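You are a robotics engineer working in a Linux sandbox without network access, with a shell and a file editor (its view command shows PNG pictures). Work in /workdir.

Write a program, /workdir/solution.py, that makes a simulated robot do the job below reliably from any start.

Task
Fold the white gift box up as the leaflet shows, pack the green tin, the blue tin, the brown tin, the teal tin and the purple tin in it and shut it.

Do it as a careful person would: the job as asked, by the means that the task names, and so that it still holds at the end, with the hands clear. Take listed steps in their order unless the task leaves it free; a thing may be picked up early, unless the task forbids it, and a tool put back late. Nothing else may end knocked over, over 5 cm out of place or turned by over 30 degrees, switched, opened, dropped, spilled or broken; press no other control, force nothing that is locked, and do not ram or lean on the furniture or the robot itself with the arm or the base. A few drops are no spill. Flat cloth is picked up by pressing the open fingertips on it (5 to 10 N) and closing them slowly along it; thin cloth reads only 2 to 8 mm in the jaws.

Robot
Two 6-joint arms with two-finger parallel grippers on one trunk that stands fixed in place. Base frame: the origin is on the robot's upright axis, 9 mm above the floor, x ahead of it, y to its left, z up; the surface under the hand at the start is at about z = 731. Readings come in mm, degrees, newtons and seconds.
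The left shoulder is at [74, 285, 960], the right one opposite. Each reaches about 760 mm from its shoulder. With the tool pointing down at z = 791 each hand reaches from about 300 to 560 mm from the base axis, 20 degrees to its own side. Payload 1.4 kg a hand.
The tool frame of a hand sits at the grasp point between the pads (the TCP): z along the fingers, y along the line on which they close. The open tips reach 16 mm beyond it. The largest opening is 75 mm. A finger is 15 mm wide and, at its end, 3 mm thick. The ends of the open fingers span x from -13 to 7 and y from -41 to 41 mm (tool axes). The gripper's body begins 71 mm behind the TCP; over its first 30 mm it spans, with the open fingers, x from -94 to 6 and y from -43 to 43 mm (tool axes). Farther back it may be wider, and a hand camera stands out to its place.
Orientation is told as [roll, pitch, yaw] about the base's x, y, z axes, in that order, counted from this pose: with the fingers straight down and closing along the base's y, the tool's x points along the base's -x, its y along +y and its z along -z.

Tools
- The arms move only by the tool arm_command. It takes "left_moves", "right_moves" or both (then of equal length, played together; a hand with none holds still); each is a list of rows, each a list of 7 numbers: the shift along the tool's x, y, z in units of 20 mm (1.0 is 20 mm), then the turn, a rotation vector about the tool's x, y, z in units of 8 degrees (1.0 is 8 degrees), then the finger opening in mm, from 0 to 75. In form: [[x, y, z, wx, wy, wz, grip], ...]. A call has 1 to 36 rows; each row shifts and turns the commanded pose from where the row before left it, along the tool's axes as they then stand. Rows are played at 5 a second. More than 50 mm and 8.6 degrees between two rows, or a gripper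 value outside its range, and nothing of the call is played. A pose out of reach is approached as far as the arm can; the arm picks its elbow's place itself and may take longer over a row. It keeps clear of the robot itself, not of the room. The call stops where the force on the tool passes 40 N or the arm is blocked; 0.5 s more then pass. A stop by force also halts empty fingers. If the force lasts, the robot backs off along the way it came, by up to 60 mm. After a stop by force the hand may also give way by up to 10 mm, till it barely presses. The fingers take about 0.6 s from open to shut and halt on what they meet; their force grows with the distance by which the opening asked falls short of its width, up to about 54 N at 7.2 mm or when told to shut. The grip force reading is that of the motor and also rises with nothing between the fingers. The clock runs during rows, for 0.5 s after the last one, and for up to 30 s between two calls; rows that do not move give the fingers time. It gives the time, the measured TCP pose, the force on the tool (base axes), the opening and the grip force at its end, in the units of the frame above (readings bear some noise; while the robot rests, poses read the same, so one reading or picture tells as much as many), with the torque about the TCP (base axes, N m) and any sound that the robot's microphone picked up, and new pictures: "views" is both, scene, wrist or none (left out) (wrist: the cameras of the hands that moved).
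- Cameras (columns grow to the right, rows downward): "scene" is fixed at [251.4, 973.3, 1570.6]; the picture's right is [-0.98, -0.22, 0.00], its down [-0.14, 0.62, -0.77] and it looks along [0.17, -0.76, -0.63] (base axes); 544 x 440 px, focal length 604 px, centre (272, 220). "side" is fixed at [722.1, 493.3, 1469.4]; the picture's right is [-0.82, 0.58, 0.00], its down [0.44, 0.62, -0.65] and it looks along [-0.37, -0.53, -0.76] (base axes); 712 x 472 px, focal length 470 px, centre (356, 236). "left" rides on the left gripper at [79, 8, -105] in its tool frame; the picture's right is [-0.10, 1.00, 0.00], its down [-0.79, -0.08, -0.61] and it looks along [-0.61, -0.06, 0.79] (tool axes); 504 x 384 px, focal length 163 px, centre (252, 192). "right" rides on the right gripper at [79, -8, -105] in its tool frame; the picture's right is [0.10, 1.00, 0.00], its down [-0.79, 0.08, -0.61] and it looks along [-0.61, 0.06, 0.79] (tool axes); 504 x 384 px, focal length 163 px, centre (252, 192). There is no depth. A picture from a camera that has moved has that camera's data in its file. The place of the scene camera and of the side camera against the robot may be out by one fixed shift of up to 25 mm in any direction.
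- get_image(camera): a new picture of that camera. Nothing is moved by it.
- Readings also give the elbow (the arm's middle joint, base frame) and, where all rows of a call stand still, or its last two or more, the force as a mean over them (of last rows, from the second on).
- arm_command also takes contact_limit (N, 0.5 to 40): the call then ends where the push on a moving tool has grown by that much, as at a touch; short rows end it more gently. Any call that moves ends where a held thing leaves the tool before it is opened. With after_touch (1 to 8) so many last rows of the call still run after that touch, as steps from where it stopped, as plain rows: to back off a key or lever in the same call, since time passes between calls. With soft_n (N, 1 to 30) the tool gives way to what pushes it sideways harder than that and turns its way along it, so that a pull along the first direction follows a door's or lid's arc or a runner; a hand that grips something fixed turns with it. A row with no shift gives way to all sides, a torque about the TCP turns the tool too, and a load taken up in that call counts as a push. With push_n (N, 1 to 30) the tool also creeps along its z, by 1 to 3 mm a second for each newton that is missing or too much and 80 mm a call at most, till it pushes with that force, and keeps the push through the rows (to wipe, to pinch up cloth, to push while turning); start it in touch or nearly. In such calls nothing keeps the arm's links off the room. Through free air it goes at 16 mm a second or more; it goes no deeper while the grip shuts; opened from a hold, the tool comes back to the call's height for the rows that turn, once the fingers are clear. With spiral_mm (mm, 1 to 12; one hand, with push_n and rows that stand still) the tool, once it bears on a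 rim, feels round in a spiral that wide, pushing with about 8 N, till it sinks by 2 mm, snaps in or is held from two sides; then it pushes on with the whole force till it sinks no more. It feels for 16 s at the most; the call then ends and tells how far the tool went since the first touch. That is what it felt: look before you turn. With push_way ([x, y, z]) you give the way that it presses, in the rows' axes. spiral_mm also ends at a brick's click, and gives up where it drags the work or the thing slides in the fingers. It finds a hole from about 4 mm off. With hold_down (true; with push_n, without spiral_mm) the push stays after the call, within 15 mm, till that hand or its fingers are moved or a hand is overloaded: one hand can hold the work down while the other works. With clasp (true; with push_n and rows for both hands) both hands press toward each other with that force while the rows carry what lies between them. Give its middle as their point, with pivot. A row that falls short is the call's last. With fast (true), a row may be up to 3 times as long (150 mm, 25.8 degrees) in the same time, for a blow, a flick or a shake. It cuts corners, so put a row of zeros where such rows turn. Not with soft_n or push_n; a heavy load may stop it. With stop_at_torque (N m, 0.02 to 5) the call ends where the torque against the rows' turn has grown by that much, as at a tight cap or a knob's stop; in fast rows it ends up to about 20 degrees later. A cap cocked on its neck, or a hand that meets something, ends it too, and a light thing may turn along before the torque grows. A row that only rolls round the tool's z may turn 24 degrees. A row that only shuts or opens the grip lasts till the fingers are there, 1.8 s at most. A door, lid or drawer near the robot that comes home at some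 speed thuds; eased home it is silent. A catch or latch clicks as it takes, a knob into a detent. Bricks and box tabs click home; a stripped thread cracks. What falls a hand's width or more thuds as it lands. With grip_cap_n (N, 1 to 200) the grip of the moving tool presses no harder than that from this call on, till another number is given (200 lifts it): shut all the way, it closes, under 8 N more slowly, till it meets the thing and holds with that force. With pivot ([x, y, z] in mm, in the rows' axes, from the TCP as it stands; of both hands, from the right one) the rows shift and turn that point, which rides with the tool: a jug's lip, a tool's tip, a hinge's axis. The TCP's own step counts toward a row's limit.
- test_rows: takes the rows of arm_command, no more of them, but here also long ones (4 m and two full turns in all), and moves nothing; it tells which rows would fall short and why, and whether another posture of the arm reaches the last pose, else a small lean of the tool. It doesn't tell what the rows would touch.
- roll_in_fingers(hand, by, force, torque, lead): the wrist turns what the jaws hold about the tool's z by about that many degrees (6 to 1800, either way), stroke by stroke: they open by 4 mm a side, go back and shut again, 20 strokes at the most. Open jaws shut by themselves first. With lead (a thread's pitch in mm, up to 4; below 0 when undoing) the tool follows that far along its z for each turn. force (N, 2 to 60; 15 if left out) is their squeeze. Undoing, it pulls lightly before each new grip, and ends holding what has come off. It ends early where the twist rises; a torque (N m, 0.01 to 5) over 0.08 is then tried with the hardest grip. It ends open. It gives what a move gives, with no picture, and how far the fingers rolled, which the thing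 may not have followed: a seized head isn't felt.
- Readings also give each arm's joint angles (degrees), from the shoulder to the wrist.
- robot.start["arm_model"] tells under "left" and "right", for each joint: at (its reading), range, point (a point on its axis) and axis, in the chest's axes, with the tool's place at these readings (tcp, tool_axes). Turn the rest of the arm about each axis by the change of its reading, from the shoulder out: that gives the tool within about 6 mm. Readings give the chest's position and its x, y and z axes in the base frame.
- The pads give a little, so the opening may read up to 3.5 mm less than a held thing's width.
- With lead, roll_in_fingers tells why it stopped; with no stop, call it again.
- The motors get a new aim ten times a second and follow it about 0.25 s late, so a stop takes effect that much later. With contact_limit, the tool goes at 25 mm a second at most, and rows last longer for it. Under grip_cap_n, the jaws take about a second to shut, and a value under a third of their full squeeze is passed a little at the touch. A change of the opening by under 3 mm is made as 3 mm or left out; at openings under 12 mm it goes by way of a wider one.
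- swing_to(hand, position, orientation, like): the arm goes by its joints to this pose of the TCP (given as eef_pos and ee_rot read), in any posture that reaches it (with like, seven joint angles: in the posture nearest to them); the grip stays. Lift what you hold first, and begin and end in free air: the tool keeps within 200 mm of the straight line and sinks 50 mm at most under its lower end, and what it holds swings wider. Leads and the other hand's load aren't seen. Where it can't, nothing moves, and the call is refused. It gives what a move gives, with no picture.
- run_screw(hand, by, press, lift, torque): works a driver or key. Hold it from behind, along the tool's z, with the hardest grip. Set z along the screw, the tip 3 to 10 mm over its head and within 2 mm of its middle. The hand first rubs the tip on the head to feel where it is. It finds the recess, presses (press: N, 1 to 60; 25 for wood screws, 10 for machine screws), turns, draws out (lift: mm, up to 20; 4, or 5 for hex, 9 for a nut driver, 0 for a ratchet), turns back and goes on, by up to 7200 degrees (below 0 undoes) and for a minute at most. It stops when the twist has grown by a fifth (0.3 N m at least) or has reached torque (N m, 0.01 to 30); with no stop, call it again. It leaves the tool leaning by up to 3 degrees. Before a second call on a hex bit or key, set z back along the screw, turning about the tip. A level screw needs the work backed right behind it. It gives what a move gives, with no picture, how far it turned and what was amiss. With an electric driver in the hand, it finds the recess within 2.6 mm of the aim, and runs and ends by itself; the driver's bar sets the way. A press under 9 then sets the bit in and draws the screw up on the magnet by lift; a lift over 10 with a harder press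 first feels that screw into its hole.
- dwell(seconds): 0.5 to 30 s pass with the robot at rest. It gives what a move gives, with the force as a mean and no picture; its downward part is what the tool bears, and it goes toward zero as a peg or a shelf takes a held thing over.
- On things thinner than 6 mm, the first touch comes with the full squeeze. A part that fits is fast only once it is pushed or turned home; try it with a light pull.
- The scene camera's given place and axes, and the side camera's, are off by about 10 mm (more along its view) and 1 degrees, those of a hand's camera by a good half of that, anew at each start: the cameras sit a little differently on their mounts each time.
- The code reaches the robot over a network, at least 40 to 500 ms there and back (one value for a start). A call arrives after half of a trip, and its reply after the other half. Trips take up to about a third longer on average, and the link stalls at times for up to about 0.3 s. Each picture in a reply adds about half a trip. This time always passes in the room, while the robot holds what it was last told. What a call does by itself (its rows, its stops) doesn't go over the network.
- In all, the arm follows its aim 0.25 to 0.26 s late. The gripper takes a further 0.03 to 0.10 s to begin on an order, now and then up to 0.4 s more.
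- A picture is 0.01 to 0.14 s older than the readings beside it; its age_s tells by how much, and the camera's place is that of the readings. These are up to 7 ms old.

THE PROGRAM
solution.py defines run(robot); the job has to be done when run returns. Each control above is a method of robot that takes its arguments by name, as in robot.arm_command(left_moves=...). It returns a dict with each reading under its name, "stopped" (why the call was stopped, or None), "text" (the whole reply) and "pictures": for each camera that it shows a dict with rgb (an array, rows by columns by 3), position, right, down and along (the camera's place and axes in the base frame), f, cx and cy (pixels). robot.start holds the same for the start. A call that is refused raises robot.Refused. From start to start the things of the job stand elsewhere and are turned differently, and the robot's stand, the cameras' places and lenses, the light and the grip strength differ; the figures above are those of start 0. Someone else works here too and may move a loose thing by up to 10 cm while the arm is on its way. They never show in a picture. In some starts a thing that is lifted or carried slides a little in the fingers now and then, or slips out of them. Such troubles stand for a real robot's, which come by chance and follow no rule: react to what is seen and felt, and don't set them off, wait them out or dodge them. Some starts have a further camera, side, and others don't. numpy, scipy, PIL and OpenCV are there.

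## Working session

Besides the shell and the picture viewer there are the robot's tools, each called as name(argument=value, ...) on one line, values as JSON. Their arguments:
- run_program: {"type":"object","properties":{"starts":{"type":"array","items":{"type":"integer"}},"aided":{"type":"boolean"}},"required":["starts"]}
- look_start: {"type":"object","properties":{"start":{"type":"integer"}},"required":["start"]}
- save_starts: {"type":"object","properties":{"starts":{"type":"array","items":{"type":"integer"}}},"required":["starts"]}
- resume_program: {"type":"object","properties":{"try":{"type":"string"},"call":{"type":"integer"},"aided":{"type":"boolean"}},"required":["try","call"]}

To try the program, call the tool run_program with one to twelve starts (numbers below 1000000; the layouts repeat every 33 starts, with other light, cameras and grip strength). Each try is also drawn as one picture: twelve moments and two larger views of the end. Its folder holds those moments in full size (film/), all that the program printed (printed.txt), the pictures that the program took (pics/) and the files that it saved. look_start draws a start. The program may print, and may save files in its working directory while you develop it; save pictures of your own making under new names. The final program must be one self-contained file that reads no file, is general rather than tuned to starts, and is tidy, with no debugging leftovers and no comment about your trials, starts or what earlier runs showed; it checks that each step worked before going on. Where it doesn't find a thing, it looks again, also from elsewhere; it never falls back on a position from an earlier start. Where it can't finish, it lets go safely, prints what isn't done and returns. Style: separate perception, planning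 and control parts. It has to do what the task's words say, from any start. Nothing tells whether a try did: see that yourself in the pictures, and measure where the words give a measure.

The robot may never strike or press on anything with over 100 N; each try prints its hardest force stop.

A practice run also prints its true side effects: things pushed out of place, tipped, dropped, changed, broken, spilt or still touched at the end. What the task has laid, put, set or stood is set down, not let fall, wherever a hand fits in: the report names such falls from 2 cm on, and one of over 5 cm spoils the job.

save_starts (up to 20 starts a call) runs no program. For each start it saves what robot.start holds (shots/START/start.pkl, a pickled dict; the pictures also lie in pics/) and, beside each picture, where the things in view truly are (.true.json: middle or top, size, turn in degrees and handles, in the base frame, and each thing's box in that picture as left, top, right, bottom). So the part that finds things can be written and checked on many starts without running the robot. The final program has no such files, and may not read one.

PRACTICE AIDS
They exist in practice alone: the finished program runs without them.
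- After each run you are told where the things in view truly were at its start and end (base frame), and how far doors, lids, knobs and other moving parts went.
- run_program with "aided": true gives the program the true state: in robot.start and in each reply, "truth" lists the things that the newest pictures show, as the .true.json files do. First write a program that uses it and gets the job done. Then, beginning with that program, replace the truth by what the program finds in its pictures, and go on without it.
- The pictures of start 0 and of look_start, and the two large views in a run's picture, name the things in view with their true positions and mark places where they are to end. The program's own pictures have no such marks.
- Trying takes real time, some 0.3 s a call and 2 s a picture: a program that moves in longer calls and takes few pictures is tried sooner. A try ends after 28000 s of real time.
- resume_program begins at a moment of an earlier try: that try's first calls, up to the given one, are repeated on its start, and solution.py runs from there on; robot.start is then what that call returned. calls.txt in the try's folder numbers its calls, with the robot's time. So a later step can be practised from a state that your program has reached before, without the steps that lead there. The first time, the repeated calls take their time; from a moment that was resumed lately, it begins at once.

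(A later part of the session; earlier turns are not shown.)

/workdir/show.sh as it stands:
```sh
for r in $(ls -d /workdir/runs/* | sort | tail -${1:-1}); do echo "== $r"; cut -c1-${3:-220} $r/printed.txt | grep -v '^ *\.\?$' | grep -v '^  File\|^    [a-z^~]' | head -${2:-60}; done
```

run_program(starts=[5,17], aided=true)

```text
start 5: the program ran to its end; ended at 67 s after 24 calls; force stops 0; side effects: none; picture: runs/016_start5/film.png
truly, at the start (base frame, mm): white gift box middle [378.0, 47.0, 739.0], turned -2.0 degrees; tin middle [264.0, -175.0, 750.0], turned 125.0 degrees; white gift box inside top [378.0, 49.0, 740.0], turned -2.0 degrees; tin middle [385.0, -234.0, 750.0], turned 14.0 degrees; tin middle [685.0, -129.0, 750.0], turned 140.0 degrees; tin middle [490.0, -208.0, 750.0], turned -169.0 degrees; tin middle [610.0, -216.0, 750.0], turned -102.0 degrees; white gift box left side middle [265.0, 51.0, 739.0], turned to 0.0 degrees (shut 90.0, open 0.0); white gift box left front ear middle [262.0, -69.0, 739.0], turned to 0.0 degrees (shut 90.0, open 0.0); white gift box left back ear middle [269.0, 169.0, 739.0], turned to 0.0 degrees (shut 90.0, open 0.0); white gift box front wall middle [375.0, -71.0, 739.0], turned to -0.0 degrees (shut 90.0, open 0.0); white gift box inner wall middle [373.0, -120.0, 739.0], turned to 0.0 degrees (shut 90.0, open 0.0); white gift box wall top middle [374.0, -96.0, 739.0], turned to 0.0 degrees (shut 90.0, open 0.0); white gift box back wall middle [382.0, 166.0, 739.0], turned to -0.0 degrees (shut 90.0, open 0.0); white gift box right side middle [491.0, 44.0, 739.0], turned to 0.0 degrees (shut 90.0, open 0.0); driftwood stick middle [289.0, -392.0, 746.0], turned -97.0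 degrees
truly, at the end (base frame, mm): white gift box middle [379.0, 48.0, 739.0], turned -2.0 degrees; tin middle [264.0, -175.0, 750.0], turned 125.0 degrees; white gift box inside top [379.0, 50.0, 740.0], turned -2.0 degrees; tin middle [385.0, -234.0, 750.0], turned 14.0 degrees; tin middle [685.0, -129.0, 750.0], turned 140.0 degrees; tin middle [490.0, -208.0, 750.0], turned -169.0 degrees; tin middle [610.0, -216.0, 750.0], turned -102.0 degrees; white gift box right side middle [492.0, 44.0, 739.0], turned to -0.0 degrees (shut 90.0, open 0.0); white gift box right front ear middle [487.0, -76.0, 739.0], turned to 0.1 degrees (shut 90.0, open 0.0); white gift box right back ear middle [496.0, 161.0, 739.0], turned to 0.1 degrees (shut 90.0, open 0.0); white gift box left side middle [266.0, 52.0, 739.0], turned to 1.0 degrees (shut 90.0, open 0.0); white gift box front wall middle [374.0, -70.0, 739.0], turned to 0.2 degrees (shut 90.0, open 0.0); white gift box back wall middle [383.0, 166.0, 739.0], turned to 0.0 degrees (shut 90.0, open 0.0); white gift box left back ear middle [271.0, 170.0, 739.0], turned to 0.2 degrees (shut 90.0, open 0.0); white gift box wall top middle [373.0, -95.0, 739.0], turned to -0.0 degrees (shut 90.0, open 0.0); white gift box inner wall middle [373.0, -119.0, 739.0], turned to -0.0 degrees (shut 90.0, open 0.0)
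truly, parts that move: white gift box left side turns from 90 (shut) to 0 (open) degrees: 0 at the start, 0 to 1.5 on the way, 1 at the end; white gift box left front ear turns from 90 (shut) to 0 (open) degrees: 0 at the start, 0 to 0.8 on the way, 0.8 at the end; white gift box left back ear turns from 90 (shut) to 0 (open) degrees: 0 at the start, 0 to 0.2 on the way, 0.2 at the end; white gift box front wall turns from 90 (shut) to 0 (open) degrees: -0 at the start, -0 to 0.2 on the way, 0.2 at the end; white gift box inner wall turns from 90 (shut) to 0 (open) degrees: 0 at the start, 0 to 0 on the way, -0 at the end; white gift box wall top turns from 90 (shut) to 0 (open) degrees: 0 at the start, 0 to 0 on the way, -0 at the end; white gift box back wall turns from 90 (shut) to 0 (open) degrees: -0 at the start, -0 to 2.8 on the way, 0 at the end; white gift box right side turns from 90 (shut) to 0 (open) degrees: 0 at the start, 0 to 9.2 on the way, -0 at the end
                                                                                                                                                                                                                                                                                                                                                                                                                                                                                                                                                                                                                                                                                                                                                                                                                                                                                                                                                                                                                                                                                                                                                                                                                                                                                                                                                                                                                                                                     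                                                                                                                                                                                                                                                                                                                                                                                                                                                                                                                                                                                                                                                                                                                                                                                                                                                                                                                                                                                                                                                                                                                             .

start 17: the program ran to its end; ended at 31 s after 15 calls; force stops 0; side effects: glass box right side is still touched; picture: runs/016_start17/film.png
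truly, at the start (base frame, mm): white gift box middle [397.0, 7.0, 749.0], turned 1.0 degrees; tin middle [282.0, -220.0, 761.0], turned 53.0 degrees; white gift box inside top [397.0, 8.0, 751.0], turned 1.0 degrees; tin middle [643.0, -173.0, 761.0], turned 69.0 degrees; tin middle [533.0, -191.0, 761.0], turned 82.0 degrees; tin middle [219.0, -108.0, 761.0], turned -7.0 degrees; tin middle [543.0, -335.0, 761.0], turned 13.0 degrees; white gift box left side middle [284.0, 4.0, 749.0], turned to 0.0 degrees (shut 90.0, open 0.0); white gift box left back ear middle [281.0, 121.0, 749.0], turned to 0.0 degrees (shut 90.0, open 0.0); white gift box left front ear middle [287.0, -116.0, 749.0], turned to 0.0 degrees (shut 90.0, open 0.0); white gift box back wall middle [394.0, 125.0, 749.0], turned to -0.0 degrees (shut 90.0, open 0.0); white gift box front wall middle [400.0, -112.0, 749.0], turned to -0.0 degrees (shut 90.0, open 0.0); white gift box wall top middle [401.0, -136.0, 749.0], turned to 0.0 degrees (shut 90.0, open 0.0); white gift box left lid wing middle [288.0, 238.0, 749.0], turned to 0.0 degrees (shut 90.0, open 0.0); white gift box inner wall middle [401.0, -161.0, 749.0], turned to 0.0 degrees (shut 90.0, open 0.0); driftwood stick middle [258.0, -418.0, 756.0], turned -101.0 degrees
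truly, at the end (base frame, mm): white gift box middle [401.0, 10.0, 749.0], turned 0.0 degrees; tin middle [282.0, -220.0, 761.0], turned 53.0 degrees; white gift box inside top [401.0, 12.0, 751.0], turned 0.0 degrees; tin middle [643.0, -173.0, 761.0], turned 69.0 degrees; tin middle [533.0, -191.0, 761.0], turned 82.0 degrees; tin middle [219.0, -108.0, 761.0], turned -7.0 degrees; tin middle [543.0, -335.0, 761.0], turned 13.0 degrees; white gift box right side middle [515.0, 11.0, 749.0], turned to -0.0 degrees (shut 90.0, open 0.0); white gift box left side middle [288.0, 9.0, 750.0], turned to 1.0 degrees (shut 90.0, open 0.0); white gift box right front ear middle [515.0, -110.0, 749.0], turned to 0.2 degrees (shut 90.0, open 0.0); white gift box right back ear middle [513.0, 128.0, 749.0], turned to 0.1 degrees (shut 90.0, open 0.0); white gift box left back ear middle [288.0, 127.0, 750.0], turned to -0.1 degrees (shut 90.0, open 0.0); white gift box back wall middle [401.0, 128.0, 749.0], turned to 0.0 degrees (shut 90.0, open 0.0); white gift box front wall middle [402.0, -108.0, 749.0], turned to 0.5 degrees (shut 90.0, open 0.0); white gift box wall top middle [402.0, -133.0, 750.0], turned to -0.0 degrees (shut 90.0, open 0.0); white gift box left front ear middle [289.0, -111.0, 750.0], turned to 0.5 degrees (shut 90.0, open 0.0)
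truly, parts that move: white gift box left side turns from 90 (shut) to 0 (open) degrees: 0 at the start, 0 to 1.5 on the way, 1 at the end; white gift box left back ear turns from 90 (shut) to 0 (open) degrees: 0 at the start, -0.1 to 0 on the way, -0.1 at the end; white gift box left front ear turns from 90 (shut) to 0 (open) degrees: 0 at the start, 0 to 0.5 on the way, 0.5 at the end; white gift box back wall turns from 90 (shut) to 0 (open) degrees: -0 at the start, -0 to 2.8 on the way, 0 at the end; white gift box front wall turns from 90 (shut) to 0 (open) degrees: -0 at the start, -0 to 0.5 on the way, 0.5 at the end; white gift box wall top turns from 90 (shut) to 0 (open) degrees: 0 at the start, 0 to 0 on the way, -0 at the end; white gift box left lid wing turns from 90 (shut) to 0 (open) degrees: 0 at the start, 0 to 0 on the way, 0 at the end; white gift box inner wall turns from 90 (shut) to 0 (open) degrees: 0 at the start, 0 to 0 on the way, -0 at the end
                                                                                                                                                                                                                                                                                                                                                                                                                                                                                                                                                                                                                                                                                                                                                                                                                                                                                                                                                                                                                                                                                                                                                                                                                                                                                                                                                                                                                                                                   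                                                                                                                                                                                                                                                                                                                                                                                                                                                                                                                                                                                                                                                                                                                                                                                                                                                                                                                                                                                                                                                                                                                               .
```

```bash
cd /workdir && ./show.sh 2
```

```text
== /workdir/runs/016_start17
   plan left fpr [-90 -0 5] at [-94 40 130] cost 0.01 other arm=-2
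   plan right fpr [40 35 20] at [116 0 3] cost 0.00 
5 hold | r aim[120 2 6] at[118.9 0.8 2.6] F[-3 -3 18] g0 [397 7 749 1 0] 
7 over | l aim[-117 41 22] at[-117.3 44.9 20.3] F[0 0 -0] g50 [397 7 749 1 0] 
8 down | l aim[-142 40 -0] at[-143.5 41.9 0.9] F[-0 1 5] g50 [397 7 749 1 0] 
9 in | l aim[-134 40 -0] at[-130.7 43.8 1.2] F[-5 1 2] g50 [399 7 749 1 0] 
10 t2 | l aim[-133 40 8] at[-127.4 48.2 8.7] F[-2 -1 -1] g50 [401 10 752 0 2] side+=2
11 t5 | l aim[-132 40 20] at[-126.8 48.3 20.1] F[-1 -2 -2] g50 [402 10 756 0 5] back=2 side+=4
12 t10 | l aim[-129 40 39] at[-123.9 48.7 40.8] F[-3 1 -2] g50 [403 10 764 0 10] side-=2 back=3 side+=9
13 t15 | l aim[-125 40 58] at[-113.5 49.5 59.2] F[-1 0 -1] g50 [401 10 749 0 0] side-=1
14 t20 | l aim[-119 40 77] at[-100.1 43.7 79.7] F[-2 2 -2] g50 [401 10 749 0 0] side-=1
   !! 15 ['left hand out of reach, approached as far as the arm can: row 2 (row 2: the arm would meet the other arm; short by 6.0 mm and 0.0 degrees)']
ce(p,list) else [p])] for h,p in paths.items()},stride,sweep) File "solution.py", line 953, in play raise Trouble(self.reply["stopped"] or "a pose was out of reach") <run_path>.Trouble: a pose was out of reach 
== /workdir/runs/016_start5
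   plan left fpr [-90 -0 5] at [-94 40 130] cost 0.03 
   plan right fpr [60 35 20] at [116 0 3] cost 0.00 
5 hold | r aim[119 3 6] at[118.9 3.6 3.0] F[1 -2 18] g0 [378 47 739 -2 0] 
7 over | l aim[-117 40 23] at[-119.8 45.7 20.9] F[-2 3 2] g50 [378 47 739 -2 0] 
8 down | l aim[-141 40 0] at[-143.1 41.3 1.0] F[-1 -1 6] g50 [378 47 739 -2 0] 
9 in | l aim[-134 40 -0] at[-131.5 43.1 1.5] F[-4 1 0] g50 [379 48 739 -2 0] 
10 t2 | l aim[-132 40 8] at[-130.8 44.0 10.4] F[-2 -0 -2] g50 [379 48 742 -2 2] back=1 side+=2
11 t5 | l aim[-132 40 20] at[-129.8 43.9 22.6] F[-0 -3 -2] g50 [380 48 747 -2 5] back=2 side+=5
12 t10 | l aim[-129 40 39] at[-127.8 44.2 40.2] F[-2 -0 -2] g50 [381 48 754 -2 10] side-=2 back=3 side+=9
13 t15 | l aim[-125 40 58] at[-118.9 45.8 59.1] F[-1 -1 -2] g50 [379 48 739 -2 0] side-=1 front ear-=1
14 t20 | l aim[-119 40 77] at[-101.5 40.8 79.4] F[-1 0 -1] g50 [379 48 739 -2 0] side-=1 front ear-=1
15 t25 | l aim[-112 40 95] at[-95.7 41.6 97.5] F[-1 -0 -0] g50 [379 48 739 -2 0] side-=1 front ear-=1
16 t30 | l aim[-103 40 112] at[-88.4 44.0 114.1] F[0 -2 -1] g50 [379 48 739 -2 0] side-=1 front ear-=1
17 t35 | l aim[-92 40 128] at[-79.8 43.8 129.6] F[-3 3 -1] g50 [379 48 739 -2 0] side-=1 front ear-=1
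19 free | r aim[119 3 46] at[119.2 4.1 46.4] F[4 2 -1] g0 [379 48 739 -2 0] side-=1 front ear-=1
20 off | l aim[-113 40 143] at[-112.1 41.2 146.2] F[2 -3 0] g50 [379 48 739 -2 0] side-=1 front ear-=1
21 wait [379 48 739 -2 0] side-=1 front ear-=1
22 wait [379 48 739 -2 0] side-=1 front ear-=1
23 wait [379 48 739 -2 0] side-=1 front ear-=1
```

```bash
cd /workdir && ls && wc -l src/*.py exp/*.py && cat mk.sh show.sh last.sh && cat src/a_geom.py src/b_arm.py src/c_box.py
```

```text
data
dev.py
dry.py
exp
last.sh
mk.sh
mont.py
pics
runs
shots
show.sh
solution.py
src
start0
v
   93 src/a_geom.py
  144 src/b_arm.py
   65 src/c_box.py
  365 src/d_see.py
  202 src/e_plan.py
   96 src/f_ctl.py
   15 exp/e1.py
   25 exp/e2.py
   14 exp/e3.py
   30 exp/e4.py
   20 exp/e5.py
   29 exp/e6.py
   57 exp/lib0.py
   98 exp/lib1.py
    6 exp/tail.py
 1259 total
cd /workdir; cat src/[a-f]_*.py exp/lib1.py exp/$1.py > solution.py
for r in $(ls -d /workdir/runs/* | sort | tail -${1:-1}); do echo "== $r"; cut -c1-${3:-220} $r/printed.txt | grep -v '^ *\.\?$' | grep -v '^  File\|^    [a-z^~]' | head -${2:-60}; done
ls -d /workdir/runs/* | sort | tail -${1:-1}
from types import SimpleNamespace

import cv2
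import numpy as np
from scipy.spatial.transform import Rotation

HANDS = ("left", "right")
EX, EY, EZ = np.eye(3)


# ---------------------------------------------------------------------------
# Geometry
# ---------------------------------------------------------------------------

def vec(*values):
    return np.array(values, float)


def unit(v):
    v = np.asarray(v, float)
    return v / np.maximum(np.linalg.norm(v, axis=-1, keepdims=True), 1e-12)


def turn(axis, degrees):
    """Rotation matrix about an axis."""
    return Rotation.from_rotvec(unit(axis) * np.radians(degrees)).as_matrix()


def pose(rotation=None, position=(0, 0, 0)):
    result = np.eye(4)
    if rotation is not None:
        result[:3, :3] = rotation
    result[:3, 3] = position
    return result


def twist(values):
    """Pose from a shift (mm) and a rotation vector (degrees)."""
    return pose(Rotation.from_rotvec(np.radians(values[3:])).as_matrix(), values[:3])


def inverse(frame):
    return pose(frame[:3, :3].T, -frame[:3, :3].T @ frame[:3, 3])


def apply(frame, points):
    return np.asarray(points, float) @ frame[:3, :3].T + frame[:3, 3]


def about(point, axis, degrees):
    """Rigid motion that turns about an axis through a point."""
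    rotation = turn(axis, degrees)
    return pose(rotation, np.asarray(point, float) - rotation @ point)


def rotation_between(a, b):
    """Rotation vector (degrees, in a's axes) from pose a to pose b."""
    return np.degrees(Rotation.from_matrix(a[:3, :3].T @ b[:3, :3]).as_rotvec())


def blend(a, b, share):
    rotation = a[:3, :3] @ Rotation.from_rotvec(np.radians(rotation_between(a, b)) * share).as_matrix()
    return pose(rotation, a[:3, 3] + share * (b[:3, 3] - a[:3, 3]))


def heading(degrees):
    return vec(np.cos(np.radians(degrees)), np.sin(np.radians(degrees)), 0)


def azimuth(v):
    return float(np.degrees(np.arctan2(v[1], v[0])))


def wrap(degrees):
    return (degrees + 180) % 360 - 180


def attitude(facing, pitch=0.0, roll=0.0):
    """Tool axes: fingers down and camera looking toward `facing`, then the
    fingers swung forward by `pitch` and to the hand's left by `roll`."""
    return turn(EZ, facing) @ turn(EX, roll) @ turn(EY, -pitch) @ np.diag([-1.0, 1, -1])


def tool_at(point, rotation, spot=(0, 0, 16)):
    """Tool pose that puts a spot of the hand (tool axes) on a point."""
    return pose(rotation, np.asarray(point, float) - rotation @ np.asarray(spot, float))


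def steps_between(a, b, millimetres, degrees):
    """How many steps of at most that size lead from one pose to the other."""
    return int(max(1, np.ceil(np.linalg.norm(b[:3, 3] - a[:3, 3]) / millimetres),
                   np.ceil(np.linalg.norm(rotation_between(a, b)) / degrees)))


# ---------------------------------------------------------------------------
# Robot model
# ---------------------------------------------------------------------------

FINGER_END = 17.7
OPEN = 75.0


def finger_spot(side, gap, x=0.0, z=FINGER_END):
    """A point on the pad of the finger on the tool's +y (1) or -y (-1) side."""
    return vec(x, side * gap / 2, z)


class ArmModel:
    """Closed-form kinematics and a hull of spheres for one arm."""

    JOINTS = [0, 1, 3, 4, 5, 6]
    FINGER_HULL = np.array([
        (1, 1, 10, 5), (0, 2, 1, 7), (-1, 3, -12, 8), (-15, 3, -12, 7), (-1, 6, -27, 9),
        (-16, 6, -27, 9), (-30, 5, -27, 8), (-3, 9, -44, 12), (-24, 9, -44, 12), (-46, 8, -44, 11),
        (-4, 11, -60, 14), (-30, 11, -60, 14), (-55, 11, -58, 13), (-76, 10, -58, 12)], float)
    BODY_HULL = np.array(
        [(x, y, -76, 19) for x in (-12, -45, -78) for y in (-30, 0, 30)]
        + [(-44, 0, z, 32) for z in (-100, -125, -150, -175)] + [(-82, 0, -98, 18)], float)

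    def __init__(self, name, start):
        model = start["arm_model"][name]
        at = np.array(model["at"])[self.JOINTS]
        points = np.array(model["point"])[self.JOINTS] + start["chest position"]
        axes = np.array(model["axis"])[self.JOINTS]
        tool = pose(Rotation.from_matrix(np.array(model["tool_axes"]).T).as_matrix(),
                    np.add(model["tcp"], start["chest position"]))
        self.limits = np.array(model["range"])[self.JOINTS]
        self.mirror = np.sign(axes[0, 2])
        self.base = vec(*points[0, :2], points[1, 2])
        out = heading(self.mirror * at[0])
        forearm = points[3] - points[2]
        wrist = points[5] + axes[5] * ((points[4] - points[5]) @ axes[5])
        self.shoulder = (points[1] - self.base) @ out
        self.upper = np.linalg.norm(points[2] - points[1])
        self.fore = np.linalg.norm(forearm)
        self.crank = at[1] + at[2] - np.degrees(np.arctan2(forearm @ out, forearm[2]))
        self.link = np.linalg.norm(wrist - points[3])
        self.wrist = apply(inverse(tool), wrist)
        self.camera = inverse(tool_reading(start, name)) @ camera_pose(start["pictures"][name])

    @staticmethod
    def _pitched(out, degrees):
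        a = np.radians(degrees)[..., None]
        return np.sin(a) * out + np.cos(a) * EZ

    def _plane(self, q1):
        a = np.radians(self.mirror * q1)
        return (np.stack([np.cos(a), np.sin(a), 0 * a], -1), np.stack([-np.sin(a), np.cos(a), 0 * a], -1))

    def chain(self, q):
        """Tool pose, and a point on and the direction of each joint's axis."""
        q = np.asarray(q, float)
        out, across = self._plane(q[..., 0])
        pitch = q[..., 1:4].sum(-1)
        shoulder = self.base + self.shoulder * out
        elbow = shoulder + self.upper * self._pitched(out, q[..., 1])
        knuckle = elbow + self.fore * self._pitched(out, q[..., 1] + q[..., 2] - self.crank)
        along, back = self._pitched(out, pitch), self._pitched(out, pitch + 90)
        wrist = knuckle + self.link * along
        swing = np.radians(self.mirror * (q[..., 4] - 90))[..., None]
        spin = np.radians(self.mirror * q[..., 5])[..., None]
        z = np.cos(swing) * along - np.sin(swing) * across
        x = np.cos(spin) * back + np.sin(spin) * np.cross(z, back)
        tool = np.zeros(q.shape[:-1] + (4, 4))
        tool[..., :3, :3] = np.stack([x, np.cross(z, x), z], -1)
        tool[..., :3, 3] = wrist - tool[..., :3, :3] @ self.wrist
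        tool[..., 3, 3] = 1
        points = np.stack([self.base + 0 * out, shoulder, elbow, knuckle, wrist, wrist], -2)
        axes = np.stack([self.mirror * EZ + 0 * out, across, across, across, self.mirror * back, self.mirror * z], -2)
        return tool, points, axes

    def solve(self, tool):
        """Joint angles for tool poses, and how far (mm or degrees) they stay within reach."""
        wrist = tool[..., :3, 3] + tool[..., :3, :3] @ self.wrist - self.base
        q1 = self.mirror * np.degrees(np.arctan2(wrist[..., 1], wrist[..., 0]))
        out, across = self._plane(q1)
        x, z = tool[..., :3, 0], tool[..., :3, 2]
        q5 = 90 - self.mirror * np.degrees(np.arcsin(np.clip((z * across).sum(-1), -1, 1)))
        pitch = np.degrees(np.arctan2((z * out).sum(-1), z[..., 2])) % 360
        back = self._pitched(out, pitch + 90)
        q6 = self.mirror * np.degrees(np.arctan2((x * np.cross(z, back)).sum(-1), (x * back).sum(-1)))
        knuckle = wrist - self.link * self._pitched(out, pitch) - self.shoulder * out
        span = np.linalg.norm(knuckle, axis=-1)
        bend = np.arccos(np.clip((span ** 2 - self.upper ** 2 - self.fore ** 2) / (2 * self.upper * self.fore), -1, 1))
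        q2 = np.degrees(np.arctan2((knuckle * out).sum(-1), knuckle[..., 2])
                        - np.arctan2(self.fore * np.sin(bend), self.upper + self.fore * np.cos(bend)))
        q3 = np.degrees(bend) + self.crank
        q = np.stack([q1, q2, q3, pitch - q2 - q3, q5, q6], -1)
        margin = np.minimum(q - self.limits[:, 0], self.limits[:, 1] - q).min(-1)
        return q, np.minimum(margin, self.upper + self.fore - span)

    def torques(self, q, point, force):
        """Joint torques (N m) that make a point of the hand push with a force."""
        _, points, axes = self.chain(q)
        return np.cross(axes, point - points) @ force / 1000

    def weight_torques(self, q):
        tool, points, axes = self.chain(q)
        masses = [(1, 1.4, (points[1] + points[2]) / 2), (2, 1.0, (points[2] + points[3]) / 2),
                  (3, 0.5, points[4] - 45 * axes[4]), (4, 1.0, apply(tool, (-42, 0, -115)))]
        total = np.zeros(6)
        for link, mass, centre in masses:
            total[:link + 1] -= np.cross(axes, centre - points)[:link + 1, 2] * mass * 0.00981
        return total

    def hand_hull(self, gap):
        """Spheres (x, y, z, radius) in tool axes: fingers, body and camera."""
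        finger = self.FINGER_HULL + (0, gap / 2, 0, 0)
        lens = self.camera[:3, 3] - 12 * self.camera[:3, 2]
        rod = [(x, lens[1] / 2, lens[2], 9) for x in np.arange(-5, lens[0] - 15, 17)]
        return np.vstack([finger, finger * (1, -1, 1, 1), self.BODY_HULL, rod, [(*lens, 19)]])

    def hull(self, tool, gap):
        """Centres and radii of spheres around the hand (first) and the arm."""
        hand = self.hand_hull(gap)
        _, points, axes = self.chain(self.solve(tool)[0])
        shoulder, elbow, knuckle, wrist = (points[..., i, :] for i in (1, 2, 3, 4))
        lift = np.cross(unit(knuckle - elbow), axes[..., 1, :])
        motor = -self.mirror * axes[..., 4, :]
        arm = [(wrist + 62 * motor, 36), ((wrist + knuckle) / 2 + 25 * motor, 34),
               (knuckle, 42), (elbow, 48), (elbow + 50 * lift, 42)]
        arm += [(knuckle + t * (elbow + 58 * lift - knuckle), 34) for t in (0.17, 0.34, 0.5, 0.67, 0.84)]
        arm += [(shoulder + t * (elbow - shoulder), 42) for t in (0.2, 0.4, 0.6, 0.8)]
        centres = np.einsum("...ij,kj->...ki", tool[..., :3, :3], hand[:, :3]) + tool[..., None, :3, 3]
        return (np.concatenate([centres, np.stack([c for c, _ in arm], -2)], -2),
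                np.r_[hand[:, 3], [r for _, r in arm]])


def tool_reading(reply, name):
    rotation = Rotation.from_euler("xyz", reply[name + "_ee_rot"], degrees=True).as_matrix()
    return pose(rotation @ np.diag([-1.0, 1, -1]), reply[name + "_eef_pos"])


def camera_pose(picture):
    axes = np.column_stack([picture["right"], picture["down"], picture["along"]])
    return pose(Rotation.from_matrix(axes).as_matrix(), picture["position"])


# ---------------------------------------------------------------------------
# Box model.  Box axes: origin on the bench under the middle of the floor,
# y from the front wall toward the lid, z up.
# ---------------------------------------------------------------------------

CARD = 3.0
HALF_WIDTH, HALF_DEPTH, WALL = 91.5, 96.5, 43.0
EAR_HINGE, LID_HINGE, FLAP_HINGE, WING_HINGE = 93.3, 139.5, 322.7, 87.7


class Panel:
    """A stiff piece of the blank. Its outline runs anticlockwise as it lies flat;
    the last edge (last corner to first) is the crease that joins it to its parent."""

    def __init__(self, parent, outline, free_edges):
        self.parent = parent
        self.outline = np.array([(x, y, CARD / 2) for x, y in outline])
        self.free_edges = free_edges
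        self.hinge = (self.outline[0] + self.outline[-1]) / 2
        self.axis = unit(self.outline[0] - self.outline[-1])

    def mirrored(self, parent):
        last = len(self.outline) - 2
        return Panel(parent, [(-x, y) for x, y, _ in self.outline[::-1]], [last - i for i in self.free_edges])


def both_halves(half):
    return half + [(-x, y) for x, y in half[::-1]]


def cut_blank():
    side = Panel("floor", [(91.5, -93.3), (135, -93.3), (135, 93.3), (91.5, 93.3)], [1])
    front_ear = Panel("side+", [(95.2, -93.3), (95.2, -149.3), (123, -149.3), (133.4, -129.5), (133.4, -93.3)], [0, 1, 2, 3])
    back_ear = Panel("side+", [(133.4, 93.3), (133.4, 124), (123.3, 144), (95.2, 144), (95.2, 93.3)], [0, 1, 2, 3])
    wing = Panel("lid", [(87.7, 145), (102, 152.5), (113, 165), (123.3, 184), (123.3, 304), (87.7, 319)], [0, 1, 2, 3, 4])
    return {
        "floor": Panel(None, both_halves([(91.5, -96.5), (91.5, 96.5)]), []),
        "side+": side, "side-": side.mirrored("floor"),
        "front ear+": front_ear, "front ear-": front_ear.mirrored("side-"),
        "back ear+": back_ear, "back ear-": back_ear.mirrored("side-"),
        "front": Panel("floor", both_halves([(-93.3, -96.5), (-93.3, -139.5)]), [0, 2]),
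        "rim": Panel("front", both_halves([(-89.5, -139.5), (-89.5, -146.3)]), [0, 2]),
        "inner": Panel("rim", both_halves([(-89.5, -146.3), (-87.3, -187), (-68, -187), (-66, -190.3), (-35, -190.3),
                                           (-33, -187)]), [0, 1, 3, 5, 7, 9, 10]),
        "back": Panel("floor", both_halves([(91.5, 96.5), (91.5, 139.5)]), [0, 2]),
        "lid": Panel("back", both_halves([(87.7, 139.5), (87.7, 322.7)]), []),
        "wing+": wing, "wing-": wing.mirrored("lid"),
        "flap": Panel("lid", both_halves([(83, 322.7), (71, 358)]), [0, 1, 2]),
    }


PANELS = cut_blank()
CREASES = [name for name in PANELS if name != "floor"]
SLOTS = [(-69, -32, -92.2, -87.8), (32, 69, -92.2, -87.8)]


def panel_frames(angles):
    """Where each panel of the flat blank has gone, given the crease angles."""
    frames = {"floor": np.eye(4)}
    for name in CREASES:
        panel = PANELS[name]
        frames[name] = frames[panel.parent] @ about(panel.hinge, panel.axis, angles.get(name, 0.0))
    return frames
```

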